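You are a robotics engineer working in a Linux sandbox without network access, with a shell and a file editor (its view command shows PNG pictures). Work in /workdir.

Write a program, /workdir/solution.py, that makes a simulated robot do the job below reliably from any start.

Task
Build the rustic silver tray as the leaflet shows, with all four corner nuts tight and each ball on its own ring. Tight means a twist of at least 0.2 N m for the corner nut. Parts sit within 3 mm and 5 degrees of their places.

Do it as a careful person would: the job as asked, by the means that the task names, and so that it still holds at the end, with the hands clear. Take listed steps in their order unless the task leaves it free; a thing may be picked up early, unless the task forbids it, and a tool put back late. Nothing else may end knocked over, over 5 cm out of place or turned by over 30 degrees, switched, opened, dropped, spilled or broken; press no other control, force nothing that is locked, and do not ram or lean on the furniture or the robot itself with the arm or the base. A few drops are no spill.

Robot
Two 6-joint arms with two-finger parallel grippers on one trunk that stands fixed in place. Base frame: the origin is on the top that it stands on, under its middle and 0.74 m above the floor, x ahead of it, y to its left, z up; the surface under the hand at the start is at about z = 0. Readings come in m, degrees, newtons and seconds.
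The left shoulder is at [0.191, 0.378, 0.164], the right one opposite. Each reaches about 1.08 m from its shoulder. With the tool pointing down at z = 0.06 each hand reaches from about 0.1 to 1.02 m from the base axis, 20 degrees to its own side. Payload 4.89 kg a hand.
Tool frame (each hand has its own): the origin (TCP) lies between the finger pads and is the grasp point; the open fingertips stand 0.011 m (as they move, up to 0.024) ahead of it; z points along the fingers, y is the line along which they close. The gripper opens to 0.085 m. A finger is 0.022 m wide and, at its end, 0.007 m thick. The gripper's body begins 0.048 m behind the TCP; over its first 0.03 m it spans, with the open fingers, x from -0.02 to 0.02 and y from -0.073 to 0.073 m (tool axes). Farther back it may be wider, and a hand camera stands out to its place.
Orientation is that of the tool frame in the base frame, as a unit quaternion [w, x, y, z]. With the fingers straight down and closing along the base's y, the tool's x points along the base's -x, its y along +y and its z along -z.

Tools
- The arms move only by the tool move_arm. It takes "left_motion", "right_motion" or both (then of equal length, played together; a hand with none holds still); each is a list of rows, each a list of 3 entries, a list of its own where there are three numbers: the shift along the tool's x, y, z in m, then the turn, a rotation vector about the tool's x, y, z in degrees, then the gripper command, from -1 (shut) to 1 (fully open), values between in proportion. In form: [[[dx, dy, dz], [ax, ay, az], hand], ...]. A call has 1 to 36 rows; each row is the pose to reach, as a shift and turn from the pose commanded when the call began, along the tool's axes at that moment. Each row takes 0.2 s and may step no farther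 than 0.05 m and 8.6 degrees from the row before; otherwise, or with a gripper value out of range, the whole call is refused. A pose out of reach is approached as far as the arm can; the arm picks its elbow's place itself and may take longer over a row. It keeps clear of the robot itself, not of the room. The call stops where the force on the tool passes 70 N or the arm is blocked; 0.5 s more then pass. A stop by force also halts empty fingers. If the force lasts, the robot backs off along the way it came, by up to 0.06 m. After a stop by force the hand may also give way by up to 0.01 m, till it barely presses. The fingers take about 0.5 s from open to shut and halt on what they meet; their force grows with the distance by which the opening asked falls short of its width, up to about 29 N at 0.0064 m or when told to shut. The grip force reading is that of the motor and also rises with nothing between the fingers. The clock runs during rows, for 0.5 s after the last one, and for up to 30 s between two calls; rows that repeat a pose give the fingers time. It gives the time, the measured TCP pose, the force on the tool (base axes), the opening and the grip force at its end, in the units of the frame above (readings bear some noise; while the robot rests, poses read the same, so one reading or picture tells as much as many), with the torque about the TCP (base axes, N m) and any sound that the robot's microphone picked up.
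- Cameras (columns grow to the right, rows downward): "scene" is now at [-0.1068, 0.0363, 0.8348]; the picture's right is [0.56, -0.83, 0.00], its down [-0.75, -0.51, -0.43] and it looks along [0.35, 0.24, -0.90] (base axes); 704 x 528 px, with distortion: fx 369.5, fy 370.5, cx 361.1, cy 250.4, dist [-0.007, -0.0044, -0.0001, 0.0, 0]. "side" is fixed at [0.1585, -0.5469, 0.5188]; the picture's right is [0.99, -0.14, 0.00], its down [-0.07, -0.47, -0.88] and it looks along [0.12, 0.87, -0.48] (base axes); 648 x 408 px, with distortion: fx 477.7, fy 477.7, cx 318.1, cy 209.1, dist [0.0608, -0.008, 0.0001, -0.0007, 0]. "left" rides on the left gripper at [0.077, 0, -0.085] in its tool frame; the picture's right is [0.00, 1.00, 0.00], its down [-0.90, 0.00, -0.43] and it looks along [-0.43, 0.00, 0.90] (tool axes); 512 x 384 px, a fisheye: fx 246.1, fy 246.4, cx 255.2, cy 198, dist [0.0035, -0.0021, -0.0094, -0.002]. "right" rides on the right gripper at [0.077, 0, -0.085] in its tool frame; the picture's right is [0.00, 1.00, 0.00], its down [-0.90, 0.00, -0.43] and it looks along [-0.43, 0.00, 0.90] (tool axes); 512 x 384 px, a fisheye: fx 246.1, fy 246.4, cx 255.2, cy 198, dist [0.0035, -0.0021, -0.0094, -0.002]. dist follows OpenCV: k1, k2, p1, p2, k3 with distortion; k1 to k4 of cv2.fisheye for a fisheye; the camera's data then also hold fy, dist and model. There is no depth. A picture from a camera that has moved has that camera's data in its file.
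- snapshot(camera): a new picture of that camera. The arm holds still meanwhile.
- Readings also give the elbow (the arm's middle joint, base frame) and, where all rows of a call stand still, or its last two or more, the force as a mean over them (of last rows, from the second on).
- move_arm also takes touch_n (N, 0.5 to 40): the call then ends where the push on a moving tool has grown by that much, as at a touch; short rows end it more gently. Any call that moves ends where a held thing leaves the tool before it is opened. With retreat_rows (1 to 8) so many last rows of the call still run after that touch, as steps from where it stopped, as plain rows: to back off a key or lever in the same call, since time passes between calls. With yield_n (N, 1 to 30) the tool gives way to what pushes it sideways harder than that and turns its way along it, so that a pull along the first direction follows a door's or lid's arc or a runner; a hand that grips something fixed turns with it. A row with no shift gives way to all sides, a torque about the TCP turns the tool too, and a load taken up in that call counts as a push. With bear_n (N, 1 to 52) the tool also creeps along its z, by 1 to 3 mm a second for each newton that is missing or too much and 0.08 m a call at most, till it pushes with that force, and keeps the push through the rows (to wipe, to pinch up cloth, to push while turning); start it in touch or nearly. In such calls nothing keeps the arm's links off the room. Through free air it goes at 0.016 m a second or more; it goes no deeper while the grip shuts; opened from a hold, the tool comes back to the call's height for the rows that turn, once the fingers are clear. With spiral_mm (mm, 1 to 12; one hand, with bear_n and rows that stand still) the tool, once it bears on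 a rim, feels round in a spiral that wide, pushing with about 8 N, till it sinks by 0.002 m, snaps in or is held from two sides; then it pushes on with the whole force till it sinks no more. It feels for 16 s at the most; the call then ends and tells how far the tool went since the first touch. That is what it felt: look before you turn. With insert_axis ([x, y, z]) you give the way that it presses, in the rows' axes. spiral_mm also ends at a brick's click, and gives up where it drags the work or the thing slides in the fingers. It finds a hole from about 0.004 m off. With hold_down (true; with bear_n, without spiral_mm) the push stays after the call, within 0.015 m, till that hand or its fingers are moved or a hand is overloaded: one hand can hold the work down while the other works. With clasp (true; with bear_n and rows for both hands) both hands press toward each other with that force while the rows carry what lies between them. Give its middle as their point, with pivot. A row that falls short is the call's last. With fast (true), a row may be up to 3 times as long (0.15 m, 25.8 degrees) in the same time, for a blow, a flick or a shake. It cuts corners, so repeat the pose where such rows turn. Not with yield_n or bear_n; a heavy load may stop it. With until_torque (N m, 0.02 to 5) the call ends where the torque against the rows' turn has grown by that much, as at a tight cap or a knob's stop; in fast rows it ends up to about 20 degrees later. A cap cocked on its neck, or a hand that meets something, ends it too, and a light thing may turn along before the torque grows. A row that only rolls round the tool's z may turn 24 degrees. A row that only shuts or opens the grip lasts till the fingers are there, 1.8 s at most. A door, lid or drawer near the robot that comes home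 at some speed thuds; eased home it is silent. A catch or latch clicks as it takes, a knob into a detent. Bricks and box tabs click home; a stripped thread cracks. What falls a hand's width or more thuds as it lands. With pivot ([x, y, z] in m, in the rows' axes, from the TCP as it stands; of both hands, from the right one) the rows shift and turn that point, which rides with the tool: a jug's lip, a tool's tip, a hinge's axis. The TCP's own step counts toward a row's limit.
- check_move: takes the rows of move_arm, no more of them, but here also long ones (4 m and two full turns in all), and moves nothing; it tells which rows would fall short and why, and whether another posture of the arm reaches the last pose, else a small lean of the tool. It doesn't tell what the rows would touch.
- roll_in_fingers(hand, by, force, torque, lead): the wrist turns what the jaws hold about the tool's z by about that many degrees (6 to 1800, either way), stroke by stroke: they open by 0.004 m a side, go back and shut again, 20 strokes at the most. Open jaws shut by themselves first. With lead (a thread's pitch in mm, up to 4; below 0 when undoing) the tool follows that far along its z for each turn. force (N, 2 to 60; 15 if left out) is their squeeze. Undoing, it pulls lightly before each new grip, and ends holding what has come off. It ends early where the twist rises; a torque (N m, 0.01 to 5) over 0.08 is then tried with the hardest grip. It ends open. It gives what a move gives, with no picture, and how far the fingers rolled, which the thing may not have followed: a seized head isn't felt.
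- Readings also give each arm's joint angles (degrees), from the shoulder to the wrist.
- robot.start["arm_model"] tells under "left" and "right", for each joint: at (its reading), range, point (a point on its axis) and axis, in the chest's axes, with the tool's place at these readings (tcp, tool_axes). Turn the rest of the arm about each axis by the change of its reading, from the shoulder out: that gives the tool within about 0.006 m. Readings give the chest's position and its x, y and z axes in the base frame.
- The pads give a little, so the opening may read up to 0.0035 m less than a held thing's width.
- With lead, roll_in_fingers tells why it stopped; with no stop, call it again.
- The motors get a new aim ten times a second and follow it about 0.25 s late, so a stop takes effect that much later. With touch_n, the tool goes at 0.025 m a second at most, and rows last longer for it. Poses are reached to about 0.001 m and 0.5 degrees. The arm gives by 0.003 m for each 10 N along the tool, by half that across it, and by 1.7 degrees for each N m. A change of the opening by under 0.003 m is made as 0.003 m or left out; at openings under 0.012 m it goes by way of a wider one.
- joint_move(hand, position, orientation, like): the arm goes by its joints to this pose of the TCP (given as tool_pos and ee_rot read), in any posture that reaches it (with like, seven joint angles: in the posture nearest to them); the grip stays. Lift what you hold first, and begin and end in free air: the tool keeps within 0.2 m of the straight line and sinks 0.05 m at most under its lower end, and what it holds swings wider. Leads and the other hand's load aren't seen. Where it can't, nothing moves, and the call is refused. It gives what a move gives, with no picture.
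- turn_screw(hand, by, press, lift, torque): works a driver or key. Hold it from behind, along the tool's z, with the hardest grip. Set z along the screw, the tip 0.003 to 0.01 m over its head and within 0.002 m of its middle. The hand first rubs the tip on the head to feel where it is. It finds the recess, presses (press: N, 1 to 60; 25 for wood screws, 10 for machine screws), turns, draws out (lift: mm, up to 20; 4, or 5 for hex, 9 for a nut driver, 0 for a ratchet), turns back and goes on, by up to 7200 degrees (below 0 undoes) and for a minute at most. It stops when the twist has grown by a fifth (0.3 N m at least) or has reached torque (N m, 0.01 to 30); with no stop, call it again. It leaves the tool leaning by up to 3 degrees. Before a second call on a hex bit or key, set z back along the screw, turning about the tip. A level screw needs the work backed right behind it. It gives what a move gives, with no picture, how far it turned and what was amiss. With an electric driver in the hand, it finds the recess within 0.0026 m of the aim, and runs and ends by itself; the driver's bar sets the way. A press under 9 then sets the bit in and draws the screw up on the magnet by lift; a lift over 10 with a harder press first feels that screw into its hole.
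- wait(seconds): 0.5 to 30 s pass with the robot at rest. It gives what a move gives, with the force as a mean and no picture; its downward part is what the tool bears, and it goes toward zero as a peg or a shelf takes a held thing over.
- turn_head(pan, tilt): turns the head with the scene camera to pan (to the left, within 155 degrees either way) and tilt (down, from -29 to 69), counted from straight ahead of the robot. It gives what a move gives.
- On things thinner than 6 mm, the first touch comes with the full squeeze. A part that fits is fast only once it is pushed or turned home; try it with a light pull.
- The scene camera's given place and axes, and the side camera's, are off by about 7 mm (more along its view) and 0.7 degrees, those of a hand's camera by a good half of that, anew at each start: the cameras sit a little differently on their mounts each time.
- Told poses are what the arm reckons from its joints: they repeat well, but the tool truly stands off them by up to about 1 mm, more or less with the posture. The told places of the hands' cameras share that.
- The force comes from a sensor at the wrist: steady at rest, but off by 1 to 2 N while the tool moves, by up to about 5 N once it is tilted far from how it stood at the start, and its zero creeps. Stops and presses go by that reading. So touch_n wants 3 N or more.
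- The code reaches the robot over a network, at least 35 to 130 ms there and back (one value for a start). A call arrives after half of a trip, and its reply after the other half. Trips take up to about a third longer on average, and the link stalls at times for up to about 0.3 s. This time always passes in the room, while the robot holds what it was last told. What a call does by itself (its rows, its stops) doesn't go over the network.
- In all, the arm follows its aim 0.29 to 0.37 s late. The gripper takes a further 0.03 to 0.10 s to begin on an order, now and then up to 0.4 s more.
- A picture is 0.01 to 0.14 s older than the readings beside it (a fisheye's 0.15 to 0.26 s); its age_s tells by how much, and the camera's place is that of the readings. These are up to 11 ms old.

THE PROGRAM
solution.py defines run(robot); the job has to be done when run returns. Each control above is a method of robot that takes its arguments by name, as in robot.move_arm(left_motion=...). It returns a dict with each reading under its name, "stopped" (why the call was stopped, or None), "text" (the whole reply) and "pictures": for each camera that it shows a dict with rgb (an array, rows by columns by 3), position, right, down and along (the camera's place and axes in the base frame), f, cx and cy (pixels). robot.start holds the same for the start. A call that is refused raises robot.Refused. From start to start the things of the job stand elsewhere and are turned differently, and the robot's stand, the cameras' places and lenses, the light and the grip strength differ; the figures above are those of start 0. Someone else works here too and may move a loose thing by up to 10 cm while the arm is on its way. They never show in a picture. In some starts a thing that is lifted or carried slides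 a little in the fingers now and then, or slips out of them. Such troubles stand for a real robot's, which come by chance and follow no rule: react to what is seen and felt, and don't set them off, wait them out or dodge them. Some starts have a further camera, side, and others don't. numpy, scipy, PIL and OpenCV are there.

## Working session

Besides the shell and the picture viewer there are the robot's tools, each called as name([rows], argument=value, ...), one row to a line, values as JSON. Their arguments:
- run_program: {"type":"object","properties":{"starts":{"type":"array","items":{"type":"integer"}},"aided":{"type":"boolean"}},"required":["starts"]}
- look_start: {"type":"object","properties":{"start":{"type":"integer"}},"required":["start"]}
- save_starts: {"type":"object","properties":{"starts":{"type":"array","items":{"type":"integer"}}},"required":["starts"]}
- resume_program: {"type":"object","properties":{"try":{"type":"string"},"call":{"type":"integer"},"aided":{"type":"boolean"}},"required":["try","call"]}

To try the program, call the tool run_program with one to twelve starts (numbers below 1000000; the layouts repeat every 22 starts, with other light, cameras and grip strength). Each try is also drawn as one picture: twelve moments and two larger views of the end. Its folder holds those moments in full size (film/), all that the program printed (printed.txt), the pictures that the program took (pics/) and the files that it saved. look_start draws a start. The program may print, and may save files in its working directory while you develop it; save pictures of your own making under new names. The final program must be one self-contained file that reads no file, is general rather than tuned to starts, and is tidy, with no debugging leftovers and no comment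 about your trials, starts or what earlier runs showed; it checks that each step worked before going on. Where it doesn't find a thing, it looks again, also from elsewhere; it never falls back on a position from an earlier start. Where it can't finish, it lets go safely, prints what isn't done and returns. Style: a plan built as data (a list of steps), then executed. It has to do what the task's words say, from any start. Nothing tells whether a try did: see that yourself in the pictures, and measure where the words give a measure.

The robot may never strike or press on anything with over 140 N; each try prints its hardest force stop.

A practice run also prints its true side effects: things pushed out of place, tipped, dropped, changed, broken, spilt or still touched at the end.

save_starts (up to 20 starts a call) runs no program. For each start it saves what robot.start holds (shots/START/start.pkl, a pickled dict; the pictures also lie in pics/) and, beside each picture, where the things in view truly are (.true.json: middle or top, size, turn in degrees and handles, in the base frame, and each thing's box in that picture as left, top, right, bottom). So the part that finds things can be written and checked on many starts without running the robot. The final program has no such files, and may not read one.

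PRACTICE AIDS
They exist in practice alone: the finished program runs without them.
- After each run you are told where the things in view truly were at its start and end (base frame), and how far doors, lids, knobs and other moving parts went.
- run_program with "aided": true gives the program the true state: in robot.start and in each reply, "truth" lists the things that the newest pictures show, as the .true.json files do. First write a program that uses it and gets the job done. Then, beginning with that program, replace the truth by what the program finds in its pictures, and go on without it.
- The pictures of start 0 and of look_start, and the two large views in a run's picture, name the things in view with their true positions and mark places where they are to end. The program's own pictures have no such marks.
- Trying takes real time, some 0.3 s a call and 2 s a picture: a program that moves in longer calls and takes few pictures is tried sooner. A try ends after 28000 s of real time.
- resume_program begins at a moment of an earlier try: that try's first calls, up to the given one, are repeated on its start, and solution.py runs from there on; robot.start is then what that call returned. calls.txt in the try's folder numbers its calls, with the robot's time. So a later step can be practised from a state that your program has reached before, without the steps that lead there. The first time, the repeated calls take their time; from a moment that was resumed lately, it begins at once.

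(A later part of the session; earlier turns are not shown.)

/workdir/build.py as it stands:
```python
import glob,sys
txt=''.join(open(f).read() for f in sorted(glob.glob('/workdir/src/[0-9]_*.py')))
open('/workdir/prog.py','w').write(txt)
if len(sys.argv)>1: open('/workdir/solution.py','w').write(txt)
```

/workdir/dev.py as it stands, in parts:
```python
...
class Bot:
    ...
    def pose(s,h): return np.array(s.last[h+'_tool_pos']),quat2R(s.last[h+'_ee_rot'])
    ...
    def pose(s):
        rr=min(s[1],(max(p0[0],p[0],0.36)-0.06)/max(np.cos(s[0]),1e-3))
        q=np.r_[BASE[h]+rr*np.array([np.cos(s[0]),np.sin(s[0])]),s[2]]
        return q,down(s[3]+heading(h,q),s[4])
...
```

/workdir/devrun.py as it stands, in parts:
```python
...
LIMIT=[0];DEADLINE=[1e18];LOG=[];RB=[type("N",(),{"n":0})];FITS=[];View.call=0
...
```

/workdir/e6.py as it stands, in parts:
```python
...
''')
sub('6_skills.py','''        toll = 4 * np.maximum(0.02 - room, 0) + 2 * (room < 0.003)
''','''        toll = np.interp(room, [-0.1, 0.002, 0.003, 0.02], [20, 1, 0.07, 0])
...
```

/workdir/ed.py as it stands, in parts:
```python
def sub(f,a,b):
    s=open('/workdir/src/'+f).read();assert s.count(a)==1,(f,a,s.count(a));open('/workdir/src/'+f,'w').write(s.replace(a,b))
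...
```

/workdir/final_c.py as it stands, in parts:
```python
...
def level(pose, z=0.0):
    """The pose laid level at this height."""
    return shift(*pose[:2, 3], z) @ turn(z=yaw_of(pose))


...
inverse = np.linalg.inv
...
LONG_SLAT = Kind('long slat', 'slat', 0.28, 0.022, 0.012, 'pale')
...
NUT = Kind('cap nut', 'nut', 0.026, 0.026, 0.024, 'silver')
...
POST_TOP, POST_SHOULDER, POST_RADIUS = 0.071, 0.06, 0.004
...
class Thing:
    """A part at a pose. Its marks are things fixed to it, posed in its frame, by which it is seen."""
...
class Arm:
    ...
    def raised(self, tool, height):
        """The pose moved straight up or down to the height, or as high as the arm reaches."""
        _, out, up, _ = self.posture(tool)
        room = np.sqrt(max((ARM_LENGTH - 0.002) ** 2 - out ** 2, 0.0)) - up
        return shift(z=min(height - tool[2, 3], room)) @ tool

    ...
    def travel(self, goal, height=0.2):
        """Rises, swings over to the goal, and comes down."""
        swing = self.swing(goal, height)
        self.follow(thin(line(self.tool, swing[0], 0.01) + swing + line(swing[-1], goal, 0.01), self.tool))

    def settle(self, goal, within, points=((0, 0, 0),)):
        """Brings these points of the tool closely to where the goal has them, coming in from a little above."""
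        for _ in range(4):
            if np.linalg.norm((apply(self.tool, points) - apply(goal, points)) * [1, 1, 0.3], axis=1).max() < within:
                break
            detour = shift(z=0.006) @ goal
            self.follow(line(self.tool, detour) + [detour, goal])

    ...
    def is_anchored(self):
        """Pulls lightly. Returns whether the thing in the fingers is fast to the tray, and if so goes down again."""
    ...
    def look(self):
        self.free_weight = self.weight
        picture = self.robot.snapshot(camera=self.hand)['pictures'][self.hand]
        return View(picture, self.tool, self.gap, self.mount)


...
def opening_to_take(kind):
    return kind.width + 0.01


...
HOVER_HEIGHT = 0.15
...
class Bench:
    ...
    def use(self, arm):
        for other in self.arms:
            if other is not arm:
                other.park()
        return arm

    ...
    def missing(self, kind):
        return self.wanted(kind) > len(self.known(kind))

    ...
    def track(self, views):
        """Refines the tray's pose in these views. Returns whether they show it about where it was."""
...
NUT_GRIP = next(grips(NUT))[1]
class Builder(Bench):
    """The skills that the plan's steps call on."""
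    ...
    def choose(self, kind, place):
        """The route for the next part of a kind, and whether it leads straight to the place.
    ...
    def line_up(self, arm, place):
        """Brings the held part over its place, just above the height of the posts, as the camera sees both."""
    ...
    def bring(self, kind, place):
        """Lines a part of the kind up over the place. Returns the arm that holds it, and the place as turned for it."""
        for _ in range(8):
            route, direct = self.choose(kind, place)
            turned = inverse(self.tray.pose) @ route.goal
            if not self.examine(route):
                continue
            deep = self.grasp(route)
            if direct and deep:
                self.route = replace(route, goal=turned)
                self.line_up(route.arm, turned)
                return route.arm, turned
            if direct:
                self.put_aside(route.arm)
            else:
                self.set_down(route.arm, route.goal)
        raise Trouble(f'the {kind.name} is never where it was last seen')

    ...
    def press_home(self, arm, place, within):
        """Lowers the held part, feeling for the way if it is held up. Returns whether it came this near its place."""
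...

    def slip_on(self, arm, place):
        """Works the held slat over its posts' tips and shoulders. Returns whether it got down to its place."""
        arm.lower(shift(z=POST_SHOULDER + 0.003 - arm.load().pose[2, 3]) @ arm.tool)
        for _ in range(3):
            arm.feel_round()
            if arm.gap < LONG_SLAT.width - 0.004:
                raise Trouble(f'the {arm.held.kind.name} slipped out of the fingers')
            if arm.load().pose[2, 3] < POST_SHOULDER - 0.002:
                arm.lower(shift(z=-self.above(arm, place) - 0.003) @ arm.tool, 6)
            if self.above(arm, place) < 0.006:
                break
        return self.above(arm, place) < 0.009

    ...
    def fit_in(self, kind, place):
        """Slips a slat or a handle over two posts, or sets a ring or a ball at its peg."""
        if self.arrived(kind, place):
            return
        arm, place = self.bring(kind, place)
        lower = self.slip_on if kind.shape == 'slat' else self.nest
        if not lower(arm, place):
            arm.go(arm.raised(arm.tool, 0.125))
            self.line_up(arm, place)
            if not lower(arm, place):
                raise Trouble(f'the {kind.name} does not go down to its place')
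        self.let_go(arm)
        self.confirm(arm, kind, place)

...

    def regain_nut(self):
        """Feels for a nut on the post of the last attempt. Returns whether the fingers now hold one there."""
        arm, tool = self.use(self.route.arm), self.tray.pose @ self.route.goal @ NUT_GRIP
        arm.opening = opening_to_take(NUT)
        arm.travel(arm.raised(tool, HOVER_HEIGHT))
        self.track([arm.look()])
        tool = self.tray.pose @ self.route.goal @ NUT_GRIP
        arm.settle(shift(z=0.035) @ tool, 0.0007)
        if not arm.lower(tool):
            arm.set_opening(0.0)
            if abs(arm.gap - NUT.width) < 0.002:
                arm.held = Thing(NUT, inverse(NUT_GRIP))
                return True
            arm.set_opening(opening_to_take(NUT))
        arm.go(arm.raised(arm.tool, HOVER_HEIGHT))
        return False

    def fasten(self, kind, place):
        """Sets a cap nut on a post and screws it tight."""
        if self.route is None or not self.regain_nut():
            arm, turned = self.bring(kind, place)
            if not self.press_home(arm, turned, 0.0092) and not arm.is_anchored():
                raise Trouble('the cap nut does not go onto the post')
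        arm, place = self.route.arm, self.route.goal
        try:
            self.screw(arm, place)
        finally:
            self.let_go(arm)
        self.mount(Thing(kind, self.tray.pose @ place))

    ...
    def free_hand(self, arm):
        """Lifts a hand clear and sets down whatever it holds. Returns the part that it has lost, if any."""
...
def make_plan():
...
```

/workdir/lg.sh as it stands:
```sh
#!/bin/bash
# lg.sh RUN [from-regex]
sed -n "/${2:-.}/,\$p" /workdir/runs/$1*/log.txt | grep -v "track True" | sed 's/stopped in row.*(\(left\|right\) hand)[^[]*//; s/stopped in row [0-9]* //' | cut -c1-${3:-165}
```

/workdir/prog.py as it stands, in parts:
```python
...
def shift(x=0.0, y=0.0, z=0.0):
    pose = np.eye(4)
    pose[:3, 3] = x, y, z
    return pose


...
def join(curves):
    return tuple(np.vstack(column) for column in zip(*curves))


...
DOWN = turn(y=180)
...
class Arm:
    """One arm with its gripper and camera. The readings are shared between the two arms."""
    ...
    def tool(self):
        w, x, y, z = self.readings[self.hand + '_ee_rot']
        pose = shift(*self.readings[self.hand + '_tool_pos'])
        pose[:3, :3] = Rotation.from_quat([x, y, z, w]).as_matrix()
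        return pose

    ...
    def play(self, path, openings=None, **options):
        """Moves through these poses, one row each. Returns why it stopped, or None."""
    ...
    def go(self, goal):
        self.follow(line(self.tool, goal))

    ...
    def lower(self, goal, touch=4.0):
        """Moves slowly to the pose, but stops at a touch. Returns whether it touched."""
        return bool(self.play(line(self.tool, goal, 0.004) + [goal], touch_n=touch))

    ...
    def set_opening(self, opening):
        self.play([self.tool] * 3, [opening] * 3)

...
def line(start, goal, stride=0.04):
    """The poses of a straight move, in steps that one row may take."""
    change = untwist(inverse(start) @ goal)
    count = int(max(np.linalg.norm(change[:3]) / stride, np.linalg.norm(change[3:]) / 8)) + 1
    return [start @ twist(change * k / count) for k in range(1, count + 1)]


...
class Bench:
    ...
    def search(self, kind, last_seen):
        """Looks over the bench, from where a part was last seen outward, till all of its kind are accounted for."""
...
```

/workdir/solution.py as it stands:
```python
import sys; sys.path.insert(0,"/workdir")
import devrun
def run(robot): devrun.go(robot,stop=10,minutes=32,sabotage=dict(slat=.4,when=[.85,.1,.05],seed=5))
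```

```bash
cd /workdir && python3 build.py 1; for s in 91 105 88 89 94 103 104 99 96 102; do echo "$s: sab $(grep -c SABOTAGE runs/059_start$s/log.txt) relays $(grep -c RELAY runs/059_start$s/log.txt) drags $(grep -c dragged runs/059_start$s/log.txt) rounds $(grep -c 'looked round' runs/059_start$s/log.txt) other: $(grep '##' runs/059_start$s/log.txt | grep -v 'done:\|sabotage' | wc -l)"; done; ./lg.sh 059_start102 "step 5" 150 | grep -v "  held\|misfit\|carry" | tail -50; grep -n STOP runs/059_start102/log.txt | cut -c1-200
```

```text
91: sab 3 relays 0 drags 0 rounds 4 other: 1
105: sab 5 relays 0 drags 0 rounds 5 other: 0
88: sab 6 relays 0 drags 0 rounds 7 other: 1
89: sab 7 relays 0 drags 0 rounds 7 other: 0
94: sab 5 relays 0 drags 0 rounds 5 other: 0
103: sab 7 relays 0 drags 0 rounds 7 other: 0
104: sab 8 relays 0 drags 0 rounds 9 other: 0
99: sab 2 relays 0 drags 0 rounds 2 other: 0
96: sab 7 relays 0 drags 0 rounds 7 other: 0
102: sab 4 relays 1 drags 0 rounds 7 other: 0
[160] == step 5 layer 2: short slat 2 clock 395.4 real 726
[160] choose short slat left cost 0.87 (288.4,707.0,8.3 y3.42 t1.1) tool (288.3,707.3,34.0 y3.42 t0.6) -> (367.1,453.7,49.7 y179.86 t0.0)
[164]   examine True (287.9,707.4,8.5 y3.32 t0.3) 0.95
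[175]   touch (367.1,454.2,95.9 y179.77 t0.1) dz 7.1
[176]   bear held z 45.1 grip 31.3 F[ 0.1  0.4 -0.4] M[-0.03  0.01  0.  ] gap 0.0218
[177]   touch (366.6,454.2,50.2 y179.89 t0.3) dz 3.4
[177]   slip_on True held z 24.4 grip 31.4 F[0.4 0.4 0.3] M[ 0.   -0.04 -0.01] gap 0.0218
[184]   sighted True z 24.7 t0.3 0.75
[184] ## done: layer 2: short slat 2
[184] == step 6 layer 3: long slat 1 clock 442.1 real 756
[184] choose long slat left cost 5.07 (311.3,570.3,8.3 y3.31 t0.8) tool (356.2,572.6,34.1 y-176.69 t0.4) -> (441.2,284.4,61.7 y89.83 t0.0)
[188]   examine True (311.2,569.8,8.9 y3.28 t1.9) 0.95
[193]   SABOTAGE long slat (311.0,570.1,58.2 y3.21 t0.9)
[193] ## layer 3: long slat 1: slipped (sabotage)
[202]   note long slat(313.9,524.3,8.5 y3.25 t0.7)0.96 long slat(311.1,569.7,8.6 y3.28 t0.5)0.95
[202]   looked round long slat [311. 570.] missing False TILTED 
[203]   searched long slat missing False
[203] choose long slat left cost 2.07 (311.1,569.7,8.6 y3.28 t0.5) tool (281.1,568.1,34.3 y3.28 t0.3) -> (441.2,299.4,61.7 y89.83 t0.0)
[207]   examine True (311.0,570.6,8.9 y3.23 t2.4) 0.97
[214]   SABOTAGE long slat (398.7,538.5,104.1 y-154.17 t0.9)
[214] ## layer 3: long slat 1: slipped (sabotage)
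[223]   note long slat(314.0,523.1,8.2 y3.89 t0.5)0.94 long slat(355.5,570.7,24.3 y10.79 t6.6)0.93
[223]   looked round long slat [399. 538.] missing False TILTED long slat(356,570,30 y11.0 t6)
[228]   sighted False z 23.6 t0.4 0.55
[228]   searched long slat missing False
[228] choose long slat left cost 3.41 (355.5,570.7,24.3 y10.79 t6.6) tool (381.9,576.1,53.2 y-169.15 t6.5) -> (441.0,299.9,61.7 y89.83 t0.0)
[232]   examine True (355.4,570.3,24.7 y10.55 t7.1) 0.96
[239]   SABOTAGE long slat (439.6,329.7,100.2 y-90.24 t0.0)
[239] ## layer 3: long slat 1: slipped (sabotage)
[248]   note 
[248]   looked round long slat [440. 330.] missing True TILTED long slat(439,328,72 y-89.0 t17)
[253]   sighted False z 60.7 t1.1 0.58
[261]   note long slat(314.0,523.1,8.8 y3.94 t0.6)0.78
[261]   looked round long slat [366. 330.] missing True TILTED long slat(439,328,72 y-89.0 t17)
[269]   note 
[269]   looked round long slat [420. 242.] missing True TILTED long slat(439,328,72 y-89.0 t17)
[277]   note long slat(314.0,523.1,8.5 y3.84 t0.2)0.89 toppled long slat(433.8,333.5,42.8 y-89.25 t1.8)0.61
[277]   looked round long slat [420. 452.] missing False TILTED long slat(439,328,72 y-89.0 t17)
[277]   searched long slat missing False
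[277] choose long slat left cost 11.07 (433.8,333.5,42.8 y-89.25 t1.8) tool (433.6,377.6,78.0 y-89.26 t1.6) RELAY toppled long slat (355.2,588.7,37.3 
24:[57]   STOP stopped in row 11 (left hand): the force on the tool passed its limit at 70 N (the readings are from after the stop); the commanded pose is now the me
```

```bash
cd /workdir && sed -n 15,34p runs/059_start102/log.txt | cut -c1-330; sed -n 50,60p runs/059_start102/calls.txt | tr '\n' ';'; grep -l "passed its limit" runs/0[3-5]*/log.txt; grep -n "def play" -A42 src/3_*.py | cut -d- -f2-
```

```text
[38] == step 1 lay the floor within reach clock 120.8 real 210
[38] path 8 (308.2,328.3,0.0 y-90.40 t0.0) (378.2,328.3,0.0 y-90.40 t0.0) strain 110.11 -> 1.07
[40]   track True 1 (308.3,328.3,0.0 y-90.42 t0.0) 0.94
[42]   touch (328.8,301.5,34.6 y-90.49 t0.0) dz 3.3
[49]   track True 1 (320.8,327.5,0.0 y-90.35 t0.0) 0.93
[49]   find_tray (320.8,327.5,0.0 y-90.35 t0.0) 0.93
[49] path 7 (320.8,327.5,0.0 y-90.35 t0.0) (380.8,337.5,0.0 y-90.35 t0.0) strain 110.00 -> 0.95
[51]   track True 1 (320.8,327.8,0.0 y-90.35 t0.0) 0.94
[54]   touch (342.0,300.8,34.7 y-90.65 t0.0) dz 3.4
[57]   STOP stopped in row 11 (left hand): the force on the tool passed its limit at 70 N (the readings are from after the stop); the commanded pose is now the me
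[61]   track True 1 (366.3,327.2,0.0 y-90.25 t0.0) 0.94
[61]   find_tray (366.3,327.2,0.0 y-90.25 t0.0) 0.94
[61] path 1 (366.3,327.2,0.0 y-90.25 t0.0) (366.3,327.2,0.0 y-90.25 t0.0) strain 1.47 -> 1.47
[61] ## done: lay the floor within reach
[61] == step 2 layer 1: long slat 1 clock 195.3 real 250
[61] choose long slat left cost 1.84 (308.1,616.3,8.0 y3.21 t0.0) tool (278.1,614.6,33.7 y3.21 t0.0) -> (441.1,296.9,37.7 y89.75 t0.0)
[65]   examine True (308.2,616.3,8.4 y3.23 t0.8) 0.97
[72]   SABOTAGE long slat (308.0,616.5,59.2 y-176.45 t0.2)
[72] ## layer 1: long slat 1: slipped (sabotage)
[81]   note long slat(306.1,662.0,8.7 y3.30 t0.2)0.95 long slat(308.6,616.9,8.5 y3.26 t0.1)0.95 long slat(313.9,524.5,8.3 y3.24 t1.4)0.95 long slat(311.3,570.3,8.3 y3.31 t0.8)0.94 short slat(288.4,707.0,8.3 y3.42 t1.1)0.94 short slat(285.8,752.7,8.4 y3.37 t1.5)0.87 toppled long slat(303.1,584.8,83.4 y3.30 t2.1)0.55
50 176.2 s move_arm;51 176.3 s snapshot;52 178.7 s move_arm;53 180.7 s move_arm;54 182.4 s move_arm;55 183.9 s move_arm;56 185.5 s move_arm;57 188.2 s move_arm;58 189.8 s move_arm;59 191.7 s move_arm;60 195.3 s move_arm;runs/032_start33/log.txt
runs/032_start40/log.txt
runs/035_start38/log.txt
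runs/046_start66/log.txt
runs/046_start67/log.txt
runs/059_start102/log.txt
104:    def play(self, path, openings=None, **options):
        """Moves through these poses, one row each. Returns why it stopped, or None."""
        start, self.aim = self.tool, path[-1]
        openings = [self.opening] * len(path) if openings is None else openings
        for first in range(0, len(path), 36):
            steps = [untwist(inverse(start) @ pose) for pose in path[first:first + 36]]
            rows = [[step[:3].tolist(), step[3:].tolist(), 2 * opening / FULL_GAP - 1]
                    for step, opening in zip(steps, openings[first:])]
            try:
                self.readings.update(self.robot.move_arm(**{self.hand + '_motion': rows}, **options))
            except self.robot.Refused as refusal:
                raise Trouble(f'a move of the {self.hand} arm was refused: {refusal}') from refusal
            start, self.opening = path[first + len(rows) - 1], openings[first + len(rows) - 1]
            if self.readings['stopped']:
                break
        return self.readings['stopped']

    def follow(self, path):
        """Moves through free air and comes to rest."""
        stopped = self.play(path + [path[-1]] * STILL_ROWS)
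        miss = untwist(inverse(self.tool) @ path[-1])
        if stopped or np.linalg.norm(miss[:3]) > 0.02 or np.linalg.norm(miss[3:]) > 4:
            reason = stopped or 'it fell short'
            raise Trouble(f'the {self.hand} arm did not get to {path[-1][:3, 3].round(3)}: {reason}')

    def go(self, goal):
        self.follow(line(self.tool, goal))

    def swing(self, goal, height):
        """The way from above the tool to above a goal: round the arm's base, and no farther ahead than its ends."""
        ends = [self.raised(pose, max(height, pose[2, 3])) for pose in (self.tool, goal)]
        ahead = max(ends[0][0, 3], ends[1][0, 3], self.base[0] + 0.33) - self.base[0]

        def polar(pose):
            x, y = pose[:2, 3] - self.base
            lean = untwist(inverse(turn(z=yaw_of(pose)) @ DOWN) @ pose)[3:]
            roll = self.posture(pose)[3]
            return np.r_[np.arctan2(y, x), np.hypot(x, y), max(height, pose[2, 3]),
                         roll + wrap(yaw_of(pose) - self.heading(pose[:3, 3]) - roll), lean]

        first, last = polar(ends[0]), polar(ends[1])

        def between(share):
```

```bash
cd /workdir && cat > exp6.py <<'E'
from prog import *
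np.set_printoptions(precision=1,suppress=True,linewidth=200)
def run(robot):
    arm=Arm(robot,'left',dict(robot.start));arm.opening=0.0
    def ft(): return f"{arm.tool[:3,3]*1e3} F{np.array(arm.readings['left_wrist_force'])} M{np.round(arm.readings['left_moment'],2).tolist()} gap {arm.gap}"
    print('start',ft())
    home=arm.tool
    for dz in (0,0,0.001,0.002):
        for k in range(6):
            a,b=(0,.06) if k%2==0 else (.06,0)
            goal=shift(b,0,dz)@home
            s=arm.play(line(arm.tool,goal,0.008),touch_n=15)
            print(dz,k,ft(),(s or '')[:75])
E
python3 build.py; printf 'import sys; sys.path.insert(0,"/workdir")\nfrom exp6 import run\n' > solution.py
```

```text
(no output)
```

resume_program(try="059_start102", call=56, aided=false)

```text
start 102: the program ran to its end; ended at 259 s after 24 calls; force stops 1, the hardest at 70 N; side effects: tray floor is still touched; picture: runs/060_start102/film.png
truly, at the start (base frame, m): plank floor middle [0.309, 0.328, 0.035], turned -90.0 degrees; long slat middle [0.315, 0.524, 0.014], turned 3.0 degrees; long slat middle [0.312, 0.57, 0.014], turned 3.0 degrees; long slat middle [0.309, 0.616, 0.014], turned 3.0 degrees; long slat middle [0.307, 0.662, 0.014], turned 3.0 degrees; short slat middle [0.289, 0.707, 0.014], turned 3.0 degrees; short slat middle [0.286, 0.753, 0.014], turned 3.0 degrees; tray handle middle [0.303, 0.132, 0.03], turned 0.0 degrees; tray handle middle [0.303, 0.082, 0.03], turned 0.0 degrees; ball ring middle [0.173, -0.019, 0.016], turned -47.0 degrees; white plastered ball middle [0.208, -0.093, 0.033], turned -90.0 degrees; ball ring middle [0.25, -0.033, 0.016], turned -89.0 degrees; large silver ball middle [0.281, -0.093, 0.039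], turned -90.0 degrees; ball ring middle [0.372, -0.029, 0.016], turned -90.0 degrees; small silver ball middle [0.354, -0.093, 0.029], turned -90.0 degrees; ball ring middle [0.442, -0.002, 0.016], turned -122.0 degrees
truly, at the end (base frame, m): plank floor middle [0.321, 0.326, 0.037], turned -90.0 degrees; long slat middle [0.315, 0.524, 0.014], turned 3.0 degrees; long slat middle [0.312, 0.57, 0.014], turned 3.0 degrees; long slat middle [0.309, 0.616, 0.014], turned 3.0 degrees; long slat middle [0.307, 0.662, 0.014], turned 3.0 degrees; short slat middle [0.289, 0.707, 0.014], turned 3.0 degrees; short slat middle [0.286, 0.753, 0.014], turned 3.0 degrees; tray handle middle [0.303, 0.132, 0.03], turned 0.0 degrees; tray handle middle [0.303, 0.082, 0.03], turned 0.0 degrees; ball ring middle [0.173, -0.019, 0.016], turned -47.0 degrees; white plastered ball middle [0.208, -0.093, 0.033], turned -90.0 degrees; ball ring middle [0.25, -0.033, 0.016], turned -89.0 degrees; large silver ball middle [0.281, -0.093, 0.039], turned -90.0 degrees; ball ring middle [0.372, -0.029, 0.016], turned -90.0 degrees; small silver ball middle [0.354, -0.093, 0.029], turned -90.0 degrees; ball ring middle [0.442, -0.002, 0.016], turned -122.0 degrees
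start [341.8 300.5  35.9] F[-1.2 -0.2  0.7] M[0.04, -0.05, -0.05] gap 0.0265
0 0 [358.2 300.5  35.8] F[-0.3  0.   1.4] M[-0.01, 0.23, -0.06] gap 0.0265 stopped in row 4 (left hand): the force on the tool passed its limit at 70 
0 1 [341.  300.2  36. ] F[-0.1  0.8  0.1] M[0.02, 0.15, 0.0] gap 0.0265 
0 2 [402.  300.8  35.7] F[-2.4  0.2 -0.1] M[0.05, -0.13, 0.06] gap 0.0265 
0 3 [342.6 300.6  35.8] F[ 1.3 -0.3 -0.2] M[0.05, -0.33, -0.08] gap 0.0265 
0 4 [400.9 300.7  35.8] F[-2.  -0.2  0.3] M[0.03, 0.21, 0.02] gap 0.0265 
0 5 [342.4 300.4  35.8] F[ 2.2 -0.8 -0.2] M[-0.01, 0.09, -0.05] gap 0.0265 
0 0 [401.  301.1  35.8] F[-2.1  0.2  0. ] M[0.01, 0.34, 0.05] gap 0.0265 
0 1 [343.  300.1  35.8] F[2.7 0.2 0.1] M[0.05, 0.23, -0.1] gap 0.0265 
0 2 [400.4 300.9  35.8] F[-3.1 -0.1  0.7] M[-0.01, 0.0, 0.02] gap 0.0265 
0 3 [343.2 300.6  35.9] F[2.  0.6 0.3] M[-0.02, 0.11, -0.08] gap 0.0265 
0 4 [401.2 300.1  35.9] F[-0.5 -0.2  0.2] M[-0.01, 0.19, 0.0] gap 0.0265 
0 5 [341.7 300.6  36. ] F[-0.1 -0.6  0.3] M[-0.05, -0.02, 0.04] gap 0.0265 
0.001 0 [401.9 300.4  36.5] F[-0.7  0.1 -1.2] M[-0.1, -0.17, 0.0] gap 0.0265 
0.001 1 [341.7 300.8  37.5] F[ 0.  -0.2 -1.1] M[-0.03, -0.09, -0.02] gap 0.0265 
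0.001 2 [401.6 300.7  36.8] F[-0.4 -0.1 -0.6] M[0.0, -0.01, 0.05] gap 0.0265 
0.001 3 [341.5 300.1  36.6] F[ 0.2  0.3 -0.9] M[-0.03, -0.04, -0.06] gap 0.0265 
0.001 4 [402.7 300.4  37.8] F[-0.3 -0.3 -0.9] M[-0.04, -0.08, 0.01] gap 0.0265 
0.001 5 [341.6 301.   36.5] F[ 0.2 -0.2 -0.9] M[-0.03, -0.06, -0.02] gap 0.0265 
0.002 0 [401.8 300.7  37.4] F[-0.5 -0.7 -0.8] M[0.04, -0.05, 0.08] gap 0.0265 
0.002 1 [341.9 299.7  38.9] F[-0.1 -0.1 -4.6] M[-0.08, -0.12, -0.01] gap 0.0265 
0.002 2 [402.  300.7  37.6] F[-0.5 -0.5 -3.5] M[0.01, -0.02, 0.09] gap 0.0265 
0.002 3 [341.4 300.1  37.2] F[ 0.1 -0.1 -3.9] M[0.01, -0.15, -0.03] gap 0.0265 
0.002 4 [401.8 300.9  39. ] F[-0.7  0.2 -4.1] M[-0.09, -0.15, 0.03] gap 0.0265 
0.002 5 [342.  299.8  37.6] F[ 0.2  0.3 -3.6] M[0.01, -0.03, -0.08] gap 0.0265
```

```bash
cd /workdir && cat > exp6.py <<'E'
from prog import *
np.set_printoptions(precision=1,suppress=True,linewidth=200)
def run(robot):
    arm=Arm(robot,'left',dict(robot.start));arm.opening=0.0
    home=arm.tool;gap=.038
    out={}
    for k in range(72):
        dz=(0,0,0.002,0.002,0.0035,0.0035)[k%6]
        spot=shift(*arm.tool[:2,3],.0353)@DOWN;spot[:3,:3]=home[:3,:3]
        if k: arm.lower(shift(z=-.001)@spot)
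        arm.set_opening(gap);arm.go(shift(z=.012)@spot)
        arm.lower(shift(z=-.004)@spot);arm.go(shift(z=.001)@arm.tool);arm.set_opening(0.0)
        if abs(arm.gap-.026)>.004: print('lost',k,arm.gap);break
        b=.06 if arm.tool[0,3]<home[0,3]+.03 else 0
        start=shift(z=dz)@arm.tool;goal=shift(b)@home;goal[2,3]=start[2,3]
        s=arm.play((line(arm.tool,start) if dz else [])+line(start,goal,0.008),touch_n=15)
        out.setdefault(dz,[]).append(('.' if not s else 'F' if 'limit' in s else 'T' if 'left the' not in s else 'L')+'%.0f'%arm.readings['left_wrist_force'][2])
        if s: print(k,dz,s[:110])
    for k,v in out.items(): print(k,' '.join(v))
E

```

```text
(no output)
```

resume_program(try="059_start102", call=56, aided=false)

```text
start 102: the program ran to its end; ended at 1087 s after 503 calls; force stops 1, the hardest at 70 N; side effects: tray floor is still touched; picture: runs/061_start102/film.png
truly, at the start (base frame, m): plank floor middle [0.309, 0.328, 0.035], turned -90.0 degrees; long slat middle [0.315, 0.524, 0.014], turned 3.0 degrees; long slat middle [0.312, 0.57, 0.014], turned 3.0 degrees; long slat middle [0.309, 0.616, 0.014], turned 3.0 degrees; long slat middle [0.307, 0.662, 0.014], turned 3.0 degrees; short slat middle [0.289, 0.707, 0.014], turned 3.0 degrees; short slat middle [0.286, 0.753, 0.014], turned 3.0 degrees; tray handle middle [0.303, 0.132, 0.03], turned 0.0 degrees; tray handle middle [0.303, 0.082, 0.03], turned 0.0 degrees; ball ring middle [0.173, -0.019, 0.016], turned -47.0 degrees; white plastered ball middle [0.208, -0.093, 0.033], turned -90.0 degrees; ball ring middle [0.25, -0.033, 0.016], turned -89.0 degrees; large silver ball middle [0.281, -0.093, 0.039], turned -90.0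 degrees; ball ring middle [0.372, -0.029, 0.016], turned -90.0 degrees; small silver ball middle [0.354, -0.093, 0.029], turned -90.0 degrees; ball ring middle [0.442, -0.002, 0.016], turned -122.0 degrees
truly, at the end (base frame, m): plank floor middle [0.379, 0.326, 0.038], turned -85.0 degrees; long slat middle [0.315, 0.524, 0.014], turned 3.0 degrees; long slat middle [0.312, 0.57, 0.014], turned 3.0 degrees; long slat middle [0.309, 0.616, 0.014], turned 3.0 degrees; long slat middle [0.307, 0.662, 0.014], turned 3.0 degrees; short slat middle [0.289, 0.707, 0.014], turned 3.0 degrees; short slat middle [0.286, 0.753, 0.014], turned 3.0 degrees; tray handle middle [0.303, 0.132, 0.03], turned 0.0 degrees; tray handle middle [0.303, 0.082, 0.03], turned 0.0 degrees; ball ring middle [0.173, -0.019, 0.016], turned -47.0 degrees; white plastered ball middle [0.208, -0.093, 0.033], turned -90.0 degrees; ball ring middle [0.25, -0.033, 0.016], turned -89.0 degrees; large silver ball middle [0.281, -0.093, 0.039], turned -90.0 degrees; ball ring middle [0.372, -0.029, 0.016], turned -90.0 degrees; small silver ball middle [0.354, -0.093, 0.029], turned -90.0 degrees; ball ring middle [0.442, -0.002, 0.016], turned -122.0 degrees
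24 0 stopped in row 8 (left hand): the force on the tool changed by as much as was asked; the commanded pose now li
60 0 stopped in row 5 (left hand): the force on the tool changed by as much as was asked; the commanded pose now li
0 .0 .0 .-0 .-0 .-0 .0 .-1 .5 T2 .1 .0 .-0 .0 .-0 .-0 .-0 .1 .-0 .0 .0 T0 .0 .2 .2
0.002 .-3 .-4 .-4 .-4 .-4 .-4 .-4 .-3 .-4 .-4 .-3 .-2 .-4 .-4 .-4 .-4 .-4 .-4 .-2 .-4 .-2 .-3 .-4 .-4
0.0035 .-5 .-5 .-3 .-4 .-5 .-5 .-4 .-4 .-5 .-4 .-5 .-4 .-4 .-5 .-4 .-4 .-4 .-4 .-4 .-4 .-4 .9 .-4 .-4
```

```bash
cd /workdir && cat > exp6.py <<'E'
from prog import *
np.set_printoptions(precision=1,suppress=True,linewidth=200)
def run(robot):
    arm=Arm(robot,'left',dict(robot.start));arm.opening=0.0
    home=arm.tool;gap=.038
    out={};H=[];ph=['']
    play=arm.play
    def p2(*a,**k):
        s=play(*a,**k);H.append(f"{ph[0]}:z{arm.tool[2,3]*1e3:.1f},F{arm.readings['left_wrist_force'][2]:.0f}")
        if s and ('limit' in s or ph[0]=='slide'): print('STOP',trial,s[:17],s[30:85],' '.join(H[-6:]))
        return s
    arm.play=p2
    for k in range(120):
        rise,dz=((.001,0),(.001,.0025),(.002,.0025))[k//2%3];trial=(k,rise,dz)
        spot=shift(*arm.tool[:2,3],.0353)@DOWN;spot[:3,:3]=home[:3,:3]
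        ph[0]='open';arm.set_opening(gap);ph[0]='up';arm.go(shift(z=.012)@spot)
        ph[0]='touch';arm.lower(shift(z=-.004)@spot);ph[0]='rise';arm.go(shift(z=rise)@arm.tool);ph[0]='shut';arm.set_opening(0.0)
        if abs(arm.gap-.026)>.004: print('lost',k,arm.gap);break
        b=.06 if arm.tool[0,3]<home[0,3]+.03 else 0
        start=shift(z=dz)@arm.tool;goal=shift(b)@home;goal[2,3]=start[2,3]
        ph[0]='slide';s=arm.play((line(arm.tool,start) if dz else [])+line(start,goal,0.008),touch_n=15)
        out.setdefault((rise,dz),[]).append(('' if not s else 'F' if 'limit' in s else 'T' if 'left the' not in s else 'L')+'%.0f'%arm.readings['left_wrist_force'][2])
    for k,v in out.items(): print(k,' '.join(v))
E

```

```text
(no output)
```

resume_program(try="059_start102", call=56, aided=false)

```text
start 102: the program ran to its end; ended at 253 s after 35 calls; force stops 0; side effects: tray floor is still touched; picture: runs/062_start102/film.png
truly, at the start (base frame, m): plank floor middle [0.309, 0.328, 0.035], turned -90.0 degrees; long slat middle [0.315, 0.524, 0.014], turned 3.0 degrees; long slat middle [0.312, 0.57, 0.014], turned 3.0 degrees; long slat middle [0.309, 0.616, 0.014], turned 3.0 degrees; long slat middle [0.307, 0.662, 0.014], turned 3.0 degrees; short slat middle [0.289, 0.707, 0.014], turned 3.0 degrees; short slat middle [0.286, 0.753, 0.014], turned 3.0 degrees; tray handle middle [0.303, 0.132, 0.03], turned 0.0 degrees; tray handle middle [0.303, 0.082, 0.03], turned 0.0 degrees; ball ring middle [0.173, -0.019, 0.016], turned -47.0 degrees; white plastered ball middle [0.208, -0.093, 0.033], turned -90.0 degrees; ball ring middle [0.25, -0.033, 0.016], turned -89.0 degrees; large silver ball middle [0.281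, -0.093, 0.039], turned -90.0 degrees; ball ring middle [0.372, -0.029, 0.016], turned -90.0 degrees; small silver ball middle [0.354, -0.093, 0.029], turned -90.0 degrees; ball ring middle [0.442, -0.002, 0.016], turned -122.0 degrees
truly, at the end (base frame, m): plank floor middle [0.327, 0.326, 0.035], turned -90.0 degrees; long slat middle [0.315, 0.524, 0.014], turned 3.0 degrees; long slat middle [0.312, 0.57, 0.014], turned 3.0 degrees; long slat middle [0.309, 0.616, 0.014], turned 3.0 degrees; long slat middle [0.307, 0.662, 0.014], turned 3.0 degrees; short slat middle [0.289, 0.707, 0.014], turned 3.0 degrees; short slat middle [0.286, 0.753, 0.014], turned 3.0 degrees; tray handle middle [0.303, 0.132, 0.03], turned 0.0 degrees; tray handle middle [0.303, 0.082, 0.03], turned 0.0 degrees; ball ring middle [0.173, -0.019, 0.016], turned -47.0 degrees; white plastered ball middle [0.208, -0.093, 0.033], turned -90.0 degrees; ball ring middle [0.25, -0.033, 0.016], turned -89.0 degrees; large silver ball middle [0.281, -0.093, 0.039], turned -90.0 degrees; ball ring middle [0.372, -0.029, 0.016], turned -90.0 degrees; small silver ball middle [0.354, -0.093, 0.029], turned -90.0 degrees; ball ring middle [0.442, -0.002, 0.016], turned -122.0 degrees
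STOP (4, 0.002, 0.0025) stopped in row 3  the force on the tool changed by as much as was asked;  open:z38.8,F-1 up:z47.1,F-1 touch:z34.7,F1 rise:z36.7,F0 shut:z36.9,F0 slide:z41.7,F6
lost 5 0.0
(0.001, 0) 0 -0
(0.001, 0.0025) -4 -2
(0.002, 0.0025) T6
```

```bash
cd /workdir && python3 build.py 1
python3 - <<'E'
import glob,re,collections,os
C=collections.Counter();rows=[]
for d in sorted(glob.glob('runs/0[3-5]*')):
    f=d+'/log.txt' if os.path.exists(d+'/log.txt') else d+'/printed.txt'
    if not os.path.exists(f): continue
    for l in open(f):
        m=re.search(r'([a-z][^#\]]*?): the \w+ arm did not get to \[(.*?)\]: stopped in row (\d+).*left the tool',l)
        if m:
            z=float(m[2].split()[2]);k='lift' if abs(z-.085)<.002 else 'z%.3f'%z
            C[k]+=1
            if k!='lift': rows.append((d[5:],m[1][-14:],z,m[3]))
        elif 'slipped out' in l and 'sabot' not in l: C['slipped']+=1;rows.append((d[5:],l.strip()[-60:]))
print(C)
for r in rows: print(r)
E
```

```text
Counter({'z0.090': 12, 'lift': 8, 'z0.130': 5, 'z0.070': 4, 'z0.150': 3, 'z0.120': 2, 'z0.126': 2, 'z0.060': 2, 'z0.300': 1, 'z0.100': 1, 'z0.103': 1, 'z0.152': 1, 'z0.151': 1, 'slipped': 1})
('030_start1', '1: long slat 1', 0.09, '5')
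('030_start4', ': short slat 1', 0.09, '5')
('030_start4', ': short slat 2', 0.07, '24')
('030_start61', ': short slat 1', 0.09, '5')
('030_start61', 'cap nut 3', 0.09, '5')
('030_start9', '1: long slat 2', 0.13, '12')
('032_start27', ': short slat 2', 0.13, '5')
('032_start27', 'ring 2', 0.15, '16')
('032_start33', 'cap nut 4', 0.07, '10')
('032_start37', 'cap nut 4', 0.07, '12')
('032_start40', 'cap nut 1', 0.09, '5')
('032_start40', 'cap nut 4', 0.3, '1')
('032_start44', '1: long slat 1', 0.1, '6')
('035_start38', '1: long slat 1', 0.12, '7')
('035_start38', '3: long slat 1', 0.12, '3')
('035_start40', '3: long slat 2', 0.09, '5')
('038_start58', '1: long slat 2', 0.126, '4')
('038_start58', '1: long slat 2', 0.103, '5')
('039_start59', 'er 4: handle 1', 0.09, '5')
('046_start67', 'cap nut 3', 0.06, '9')
('046_start67', 'cap nut 3', 0.06, '9')
('046_start68', '3: long slat 1', 0.13, '4')
('046_start69', 'cap nut 4', 0.07, '4')
('046_start73', '1: long slat 2', 0.13, '5')
('046_start73', ': short slat 2', 0.09, '5')
('046_start81', '1: long slat 1', 0.13, '4')
('046_start81', ': short slat 2', 0.09, '5')
('052_start77', ': short slat 1', 0.09, '5')
('052_start79', 'cap nut 2', 0.15, '4')
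('054_start24', 'ring 4', 0.152, '13')
('054_start29', '1: long slat 2', 0.126, '5')
('054_start29', 'er 4: handle 2', 0.151, '5')
('055_start89', 'yer 1: long slat 2: the long slat slipped out of the fingers')
('055_start89', '1: long slat 2', 0.15, '1')
('059_start88', '1: long slat 2', 0.09, '5')
('059_start91', '1: long slat 1', 0.09, '4')
```

```bash
cd /workdir && grep -n "^def detect_anywhere" -A42 src/2_vision.py | cut -d- -f2-; grep -n "^def measure(" -A26 src/2_vision.py | cut -d- -f2-; grep -n "^def lying_spread" -A10 src/2_vision.py | cut -d- -f2-; python3 vv.py 4 380 59.102:242r 59.102:244r 59.102:246r 59.102:248r
```

```text
397:def detect_anywhere(views, kind, middle, radius):
    """All that several views show of a kind near a spot, on the bench or propped up by other things."""
    long, found = kind.length > 0.1, []
    spread = [0.01, 0.01, 0.015, 0, 8 * long, 0 if is_round(kind) else 5]
    pitches = [turn(y=pitch) for pitch in ((0, -12, 12) if long else (0,))]
    for index, z in itertools.product(range(len(views)), (MAT_TOP, 0.03, 0.055)):
        for guess in likely(views[index], kind, shift(*middle, z), radius, 4):
            guess = best_fit(guess, pitches, [views[index], views[index - 1]], spread, (12, 8, 4, 2))
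            if long:
                guess = moved_lengthwise(guess, [views[index]], 0.03)
            if guess.score > 0.25 and not any(overlap(guess, other) and other.score > guess.score for other in found):
                guess = measure(guess, views)
                found.append(replace(guess, score=np.mean(sorted(view.rate(guess) for view in views)[1:])))
    return distinct(filter(sure, found))
368:def measure(thing, views):
    """The thing fitted to views from several sides, in all the ways in which it can lie askew."""
    kind = thing.kind
    if part_of(kind) is NUT:
        nut = measure_nut(thing.pose[:2, 3], views, kind)
        if kind is STRAY_NUT:
            return Thing(kind, shift(*nut.pose[:3, 3]) @ turn(z=yaw_of(thing.pose)), nut.score)
        return replace(refit(nut, views, [0.002, 0.002, 0.003, 0, 0, 0]), score=nut.score) if nut.kind is NUT else nut
    if kind.length < 0.1:
        return refit(thing, views, [0.005, 0.005, 0.005, 0, 0, 0 if is_round(kind) else 10])
    middle, spread = shift(z=kind.height / 2), [0.005, 0.005, 0.005, 10, 6, 3]
    rolls = [middle @ turn(x=roll) @ inverse(middle) for roll in (0, -22, 22)]
    return max(best_fit(thing, rolls, views, spread), fit(thing, views, spread, (2, 2, 2)), key=score_of)


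def measure_held(thing, view):
    """A part in the fingers, fitted freely when it is first seen there, and later only if it has slid."""
    kind = thing.kind
    if not thing.score:
        spread = [0.003, 0.001, 0, 0, 0, 0 if is_round(kind) else 0.2]
        thing = fit(thing, [view], spread)
        if kind.shape == 'slat' and thing.score < 0.5:
            moved = fit(moved_lengthwise(thing, [view], 0.1), [view], spread)
            thing = moved if moved.score > 0.5 else thing
    slid = fit(thing, [view], [0.004, 0, 0.004 * is_round(kind), 0, 0, 0], (10, 6, 4, 2, 2))
    way = np.linalg.norm(slid.pose[:3, 3] - thing.pose[:3, 3])
    return slid if way > 0.0015 and slid.score > match(thing, [view]) + 0.08 else thing
203:def lying_spread(kind):
    """How far a first guess at a lying part's pose may be off."""
    if kind.shape in ('floor', 'tray'):
        return [0.01, 0.01, 0.001, 0, 0, 4]
    if is_round(kind):
        return [0.01, 0.01, 0.003, 0, 0, 0]
    return [0.01, 0.01, 0.003, 0, 2, 4] if kind.length > 0.1 else [0.01, 0.01, 0.003, 0, 0, 10]


def distinct_yaws(kind):
    """The turns about the upright under which a part has to be looked for."""
```

View /workdir/v/m1.png

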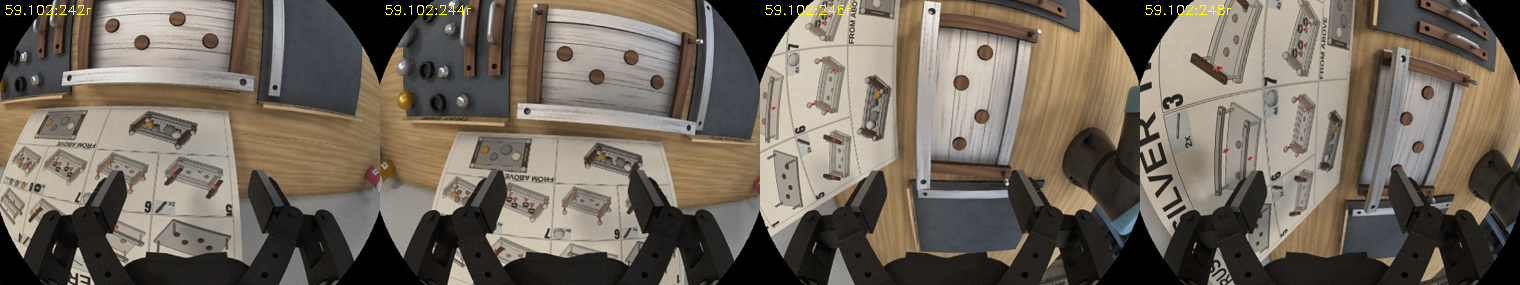

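```bash
cd /workdir && python3 - <<'E'
from ed import *
s=open('src/6_skills.py').read()
a=s.index('    def regain_nut(self):');b=s.index('    def fasten(self')
s=s[:a]+s[b:]
open('src/6_skills.py','w').write(s)
sub('6_skills.py','''    def slip_on(self, arm, place):''','''    def regain(self, kind):
        """Feels for a nut or a slat that the last attempt has left on top of its posts. Returns whether it is held."""
        if self.route is None or not (kind is NUT or (kind.shape == 'slat' and self.missing(kind))):
            return False
        arm, grip = self.use(self.route.arm), NUT_GRIP if kind is NUT else self.route.grip
        perch = level(self.route.goal, POST_SHOULDER) @ grip
        arm.opening = opening_to_take(kind)
        arm.travel(arm.raised(self.tray.pose @ perch, HOVER_HEIGHT))
        self.track([arm.look()])
        arm.settle(shift(z=0.035) @ self.tray.pose @ perch, 0.0007)
        if not arm.lower(self.tray.pose @ perch):
            arm.set_opening(0.0)
            if abs(arm.gap - kind.width) < 0.002:
                arm.held = Thing(kind, inverse(grip))
                return True
            arm.set_opening(opening_to_take(kind))
        arm.go(arm.raised(arm.tool, HOVER_HEIGHT))
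        return False

    def slip_on(self, arm, place):''')
sub('6_skills.py','''            return
        arm, place = self.bring(kind, place)
''','''            return
        if not self.regain(kind):
            self.bring(kind, place)
        arm, place = self.route.arm, self.route.goal
''')
sub('6_skills.py','''        if self.route is None or not self.regain_nut():
            arm, turned = self.bring(kind, place)
            if not self.press_home(arm, turned, 0.0092) and not arm.is_anchored():
''','''        if not self.regain(kind):
            self.bring(kind, place)
            if not self.press_home(self.route.arm, self.route.goal, 0.0092) and not self.route.arm.is_anchored():
''')
sub('6_skills.py','''"""Lines a part of the kind up over the place. Returns the arm that holds it, and the place as turned for it."""''','''"""Lines a part of the kind up over the place, and notes its route, with the goal in the tray's frame."""''')
sub('6_skills.py','''                self.line_up(route.arm, turned)
                return route.arm, turned
''','''                self.line_up(route.arm, turned)
                return
''')
E
sed -i "s/^wrapm(Builder,'regain_nut'.*/wrapm(Builder,'regain',lambda s,r,k:s.route is not None and log('  regain',r))/" devrun.py
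grep -n "self.bring\|regain" src/*.py
cat > exp5.py <<'E'
import devrun
from devrun import *
def hook(b):
    arm=b.arms[0];arm.aim=None;arm.opening=arm.gap;st=make_plan()[6];kind,place=st.arguments
    route,_=b.choose(kind,place)
    b.loose=[t for t in b.loose if not (t.kind is LONG_SLAT and abs(t.pose[1,3]-.57)<.01)]
    r=replace(route,goal=inverse(b.tray.pose)@route.goal)
    old=Builder.arrived
    def arrived(s,k,p):
        s.route=r;Builder.arrived=old;return old(s,k,p)
    Builder.arrived=arrived
    b.free_hand(arm)
def run(robot): LIMIT[0]=2;devrun.go(robot,resume=('059_start102',6),stop=7,hook=hook,minutes=6)
E
python3 build.py; printf 'import sys; sys.path.insert(0,"/workdir")\nfrom exp5 import run\n' > solution.py
```

```text
src/6_skills.py:391:    def regain(self, kind):
src/6_skills.py:438:        if not self.regain(kind):
src/6_skills.py:439:            self.bring(kind, place)
src/6_skills.py:459:        if not self.regain(kind):
src/6_skills.py:460:            self.bring(kind, place)
```

resume_program(try="059_start102", call=239, aided=false)

```text
start 102: the program ran to its end; ended at 698 s after 42 calls; force stops 1, the hardest at 70 N; side effects: none; picture: runs/063_start102/film.png
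truly, at the start (base frame, m): plank floor middle [0.309, 0.328, 0.035], turned -90.0 degrees; long slat middle [0.315, 0.524, 0.014], turned 3.0 degrees; long slat middle [0.312, 0.57, 0.014], turned 3.0 degrees; long slat middle [0.309, 0.616, 0.014], turned 3.0 degrees; long slat middle [0.307, 0.662, 0.014], turned 3.0 degrees; short slat middle [0.289, 0.707, 0.014], turned 3.0 degrees; short slat middle [0.286, 0.753, 0.014], turned 3.0 degrees; tray handle middle [0.303, 0.132, 0.03], turned 0.0 degrees; tray handle middle [0.303, 0.082, 0.03], turned 0.0 degrees; ball ring middle [0.173, -0.019, 0.016], turned -47.0 degrees; white plastered ball middle [0.208, -0.093, 0.033], turned -90.0 degrees; ball ring middle [0.25, -0.033, 0.016], turned -89.0 degrees; large silver ball middle [0.281, -0.093, 0.039], turned -90.0 degrees; ball ring middle [0.372, -0.029, 0.016], turned -90.0 degrees; small silver ball middle [0.354, -0.093, 0.029], turned -90.0 degrees; ball ring middle [0.442, -0.002, 0.016], turned -122.0 degrees
truly, at the end (base frame, m): plank floor middle [0.368, 0.329, 0.035], turned -90.0 degrees; long slat middle [0.315, 0.524, 0.014], turned 3.0 degrees; long slat middle [0.408, 0.328, 0.04], turned -91.0 degrees; long slat middle [0.443, 0.328, 0.043], turned 90.0 degrees; long slat middle [0.443, 0.328, 0.018], turned -90.0 degrees; short slat middle [0.368, 0.454, 0.025], turned -180.0 degrees; short slat middle [0.368, 0.204, 0.025], turned 0.0 degrees; tray handle middle [0.303, 0.132, 0.03], turned 0.0 degrees; tray handle middle [0.303, 0.082, 0.03], turned 0.0 degrees; ball ring middle [0.173, -0.019, 0.016], turned -47.0 degrees; white plastered ball middle [0.208, -0.093, 0.033], turned -90.0 degrees; ball ring middle [0.25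, -0.033, 0.016], turned -89.0 degrees; large silver ball middle [0.281, -0.093, 0.039], turned -90.0 degrees; ball ring middle [0.372, -0.029, 0.016], turned -90.0 degrees; small silver ball middle [0.354, -0.093, 0.029], turned -90.0 degrees; ball ring middle [0.442, -0.002, 0.016], turned -122.0 degrees
real 79
```

```bash
cd /workdir && python3 build.py 1; ./lg.sh 063 | head -40
```

```text
[184] choose long slat left cost 5.07 (311.3,570.3,8.3 y3.31 t0.8) tool (356.2,572.6,34.1 y-176.69 t0.4) -> (441.2,284.4,61.7 y89.83 t0.0)
[186] == step 6 layer 3: long slat 1 clock 601.2 real 1
[190]   misfit 1.31 sighted 0.58 [ -0.47  -1.15 -11.37  -0.    -0.49  -0.03]
[190]   sighted False z 24.6 t0.5 0.58
[190]   regain False
[190] choose long slat left cost 7.77 (303.1,584.8,83.4 y3.30 t2.1) tool (258.3,583.1,117.7 y3.30 t1.1) RELAY toppled long slat (352.2,635.1,36.7 y-176.77 t45.0)
[202]   note long slat(313.9,524.5,8.7 y3.26 t1.2)0.95 long slat(308.7,617.6,9.0 y3.01 t0.2)0.95
[202]   looked round long slat [303. 585.] missing False TILTED 
[202]   examine False (303.1,584.8,83.4 y3.30 t2.1) 0.55
[202] choose long slat left cost 1.42 (308.7,617.6,9.0 y3.01 t0.2) tool (278.8,616.1,34.8 y3.01 t0.2) -> (441.3,299.1,61.7 y89.85 t0.0)
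[206]   examine True (308.6,618.7,9.7 y2.82 t2.9) 0.97
[212]   held [-30.06   0.96  26.02  -0.    -0.     0.23] 0.87 gap 0.0218 
[212]   carry 0.13
[214]   held [-30.06   0.96  26.02  -0.    -0.     0.23] 0.87 gap 0.0218 
[216]   held [-30.06   0.96  26.02  -0.    -0.     0.23] 0.87 gap 0.0218 
[216]   misfit 0.36 line_up 0.87 [ 0.34  0.06 40.64 -0.24 -0.08 -0.02]
[218]   bear held z 41.9 grip 31.9 F[0.1 0.8 1. ] M[ 0.21 -0.01  0.  ] gap 0.0218
[219]   touch (443.1,298.1,65.8 y90.00 t0.3) dz 6.9
[219]   slip_on True held z 39.9 grip 32.1 F[-0.3  0.4  0.6] M[0.1  0.   0.04] gap 0.0218
[226]   misfit 0.47 sighted 0.83 [-0.04 -0.44  1.86  0.   -0.19 -0.01]
[226]   sighted True z 37.9 t0.2 0.83
[226] ## done: layer 3: long slat 1
```

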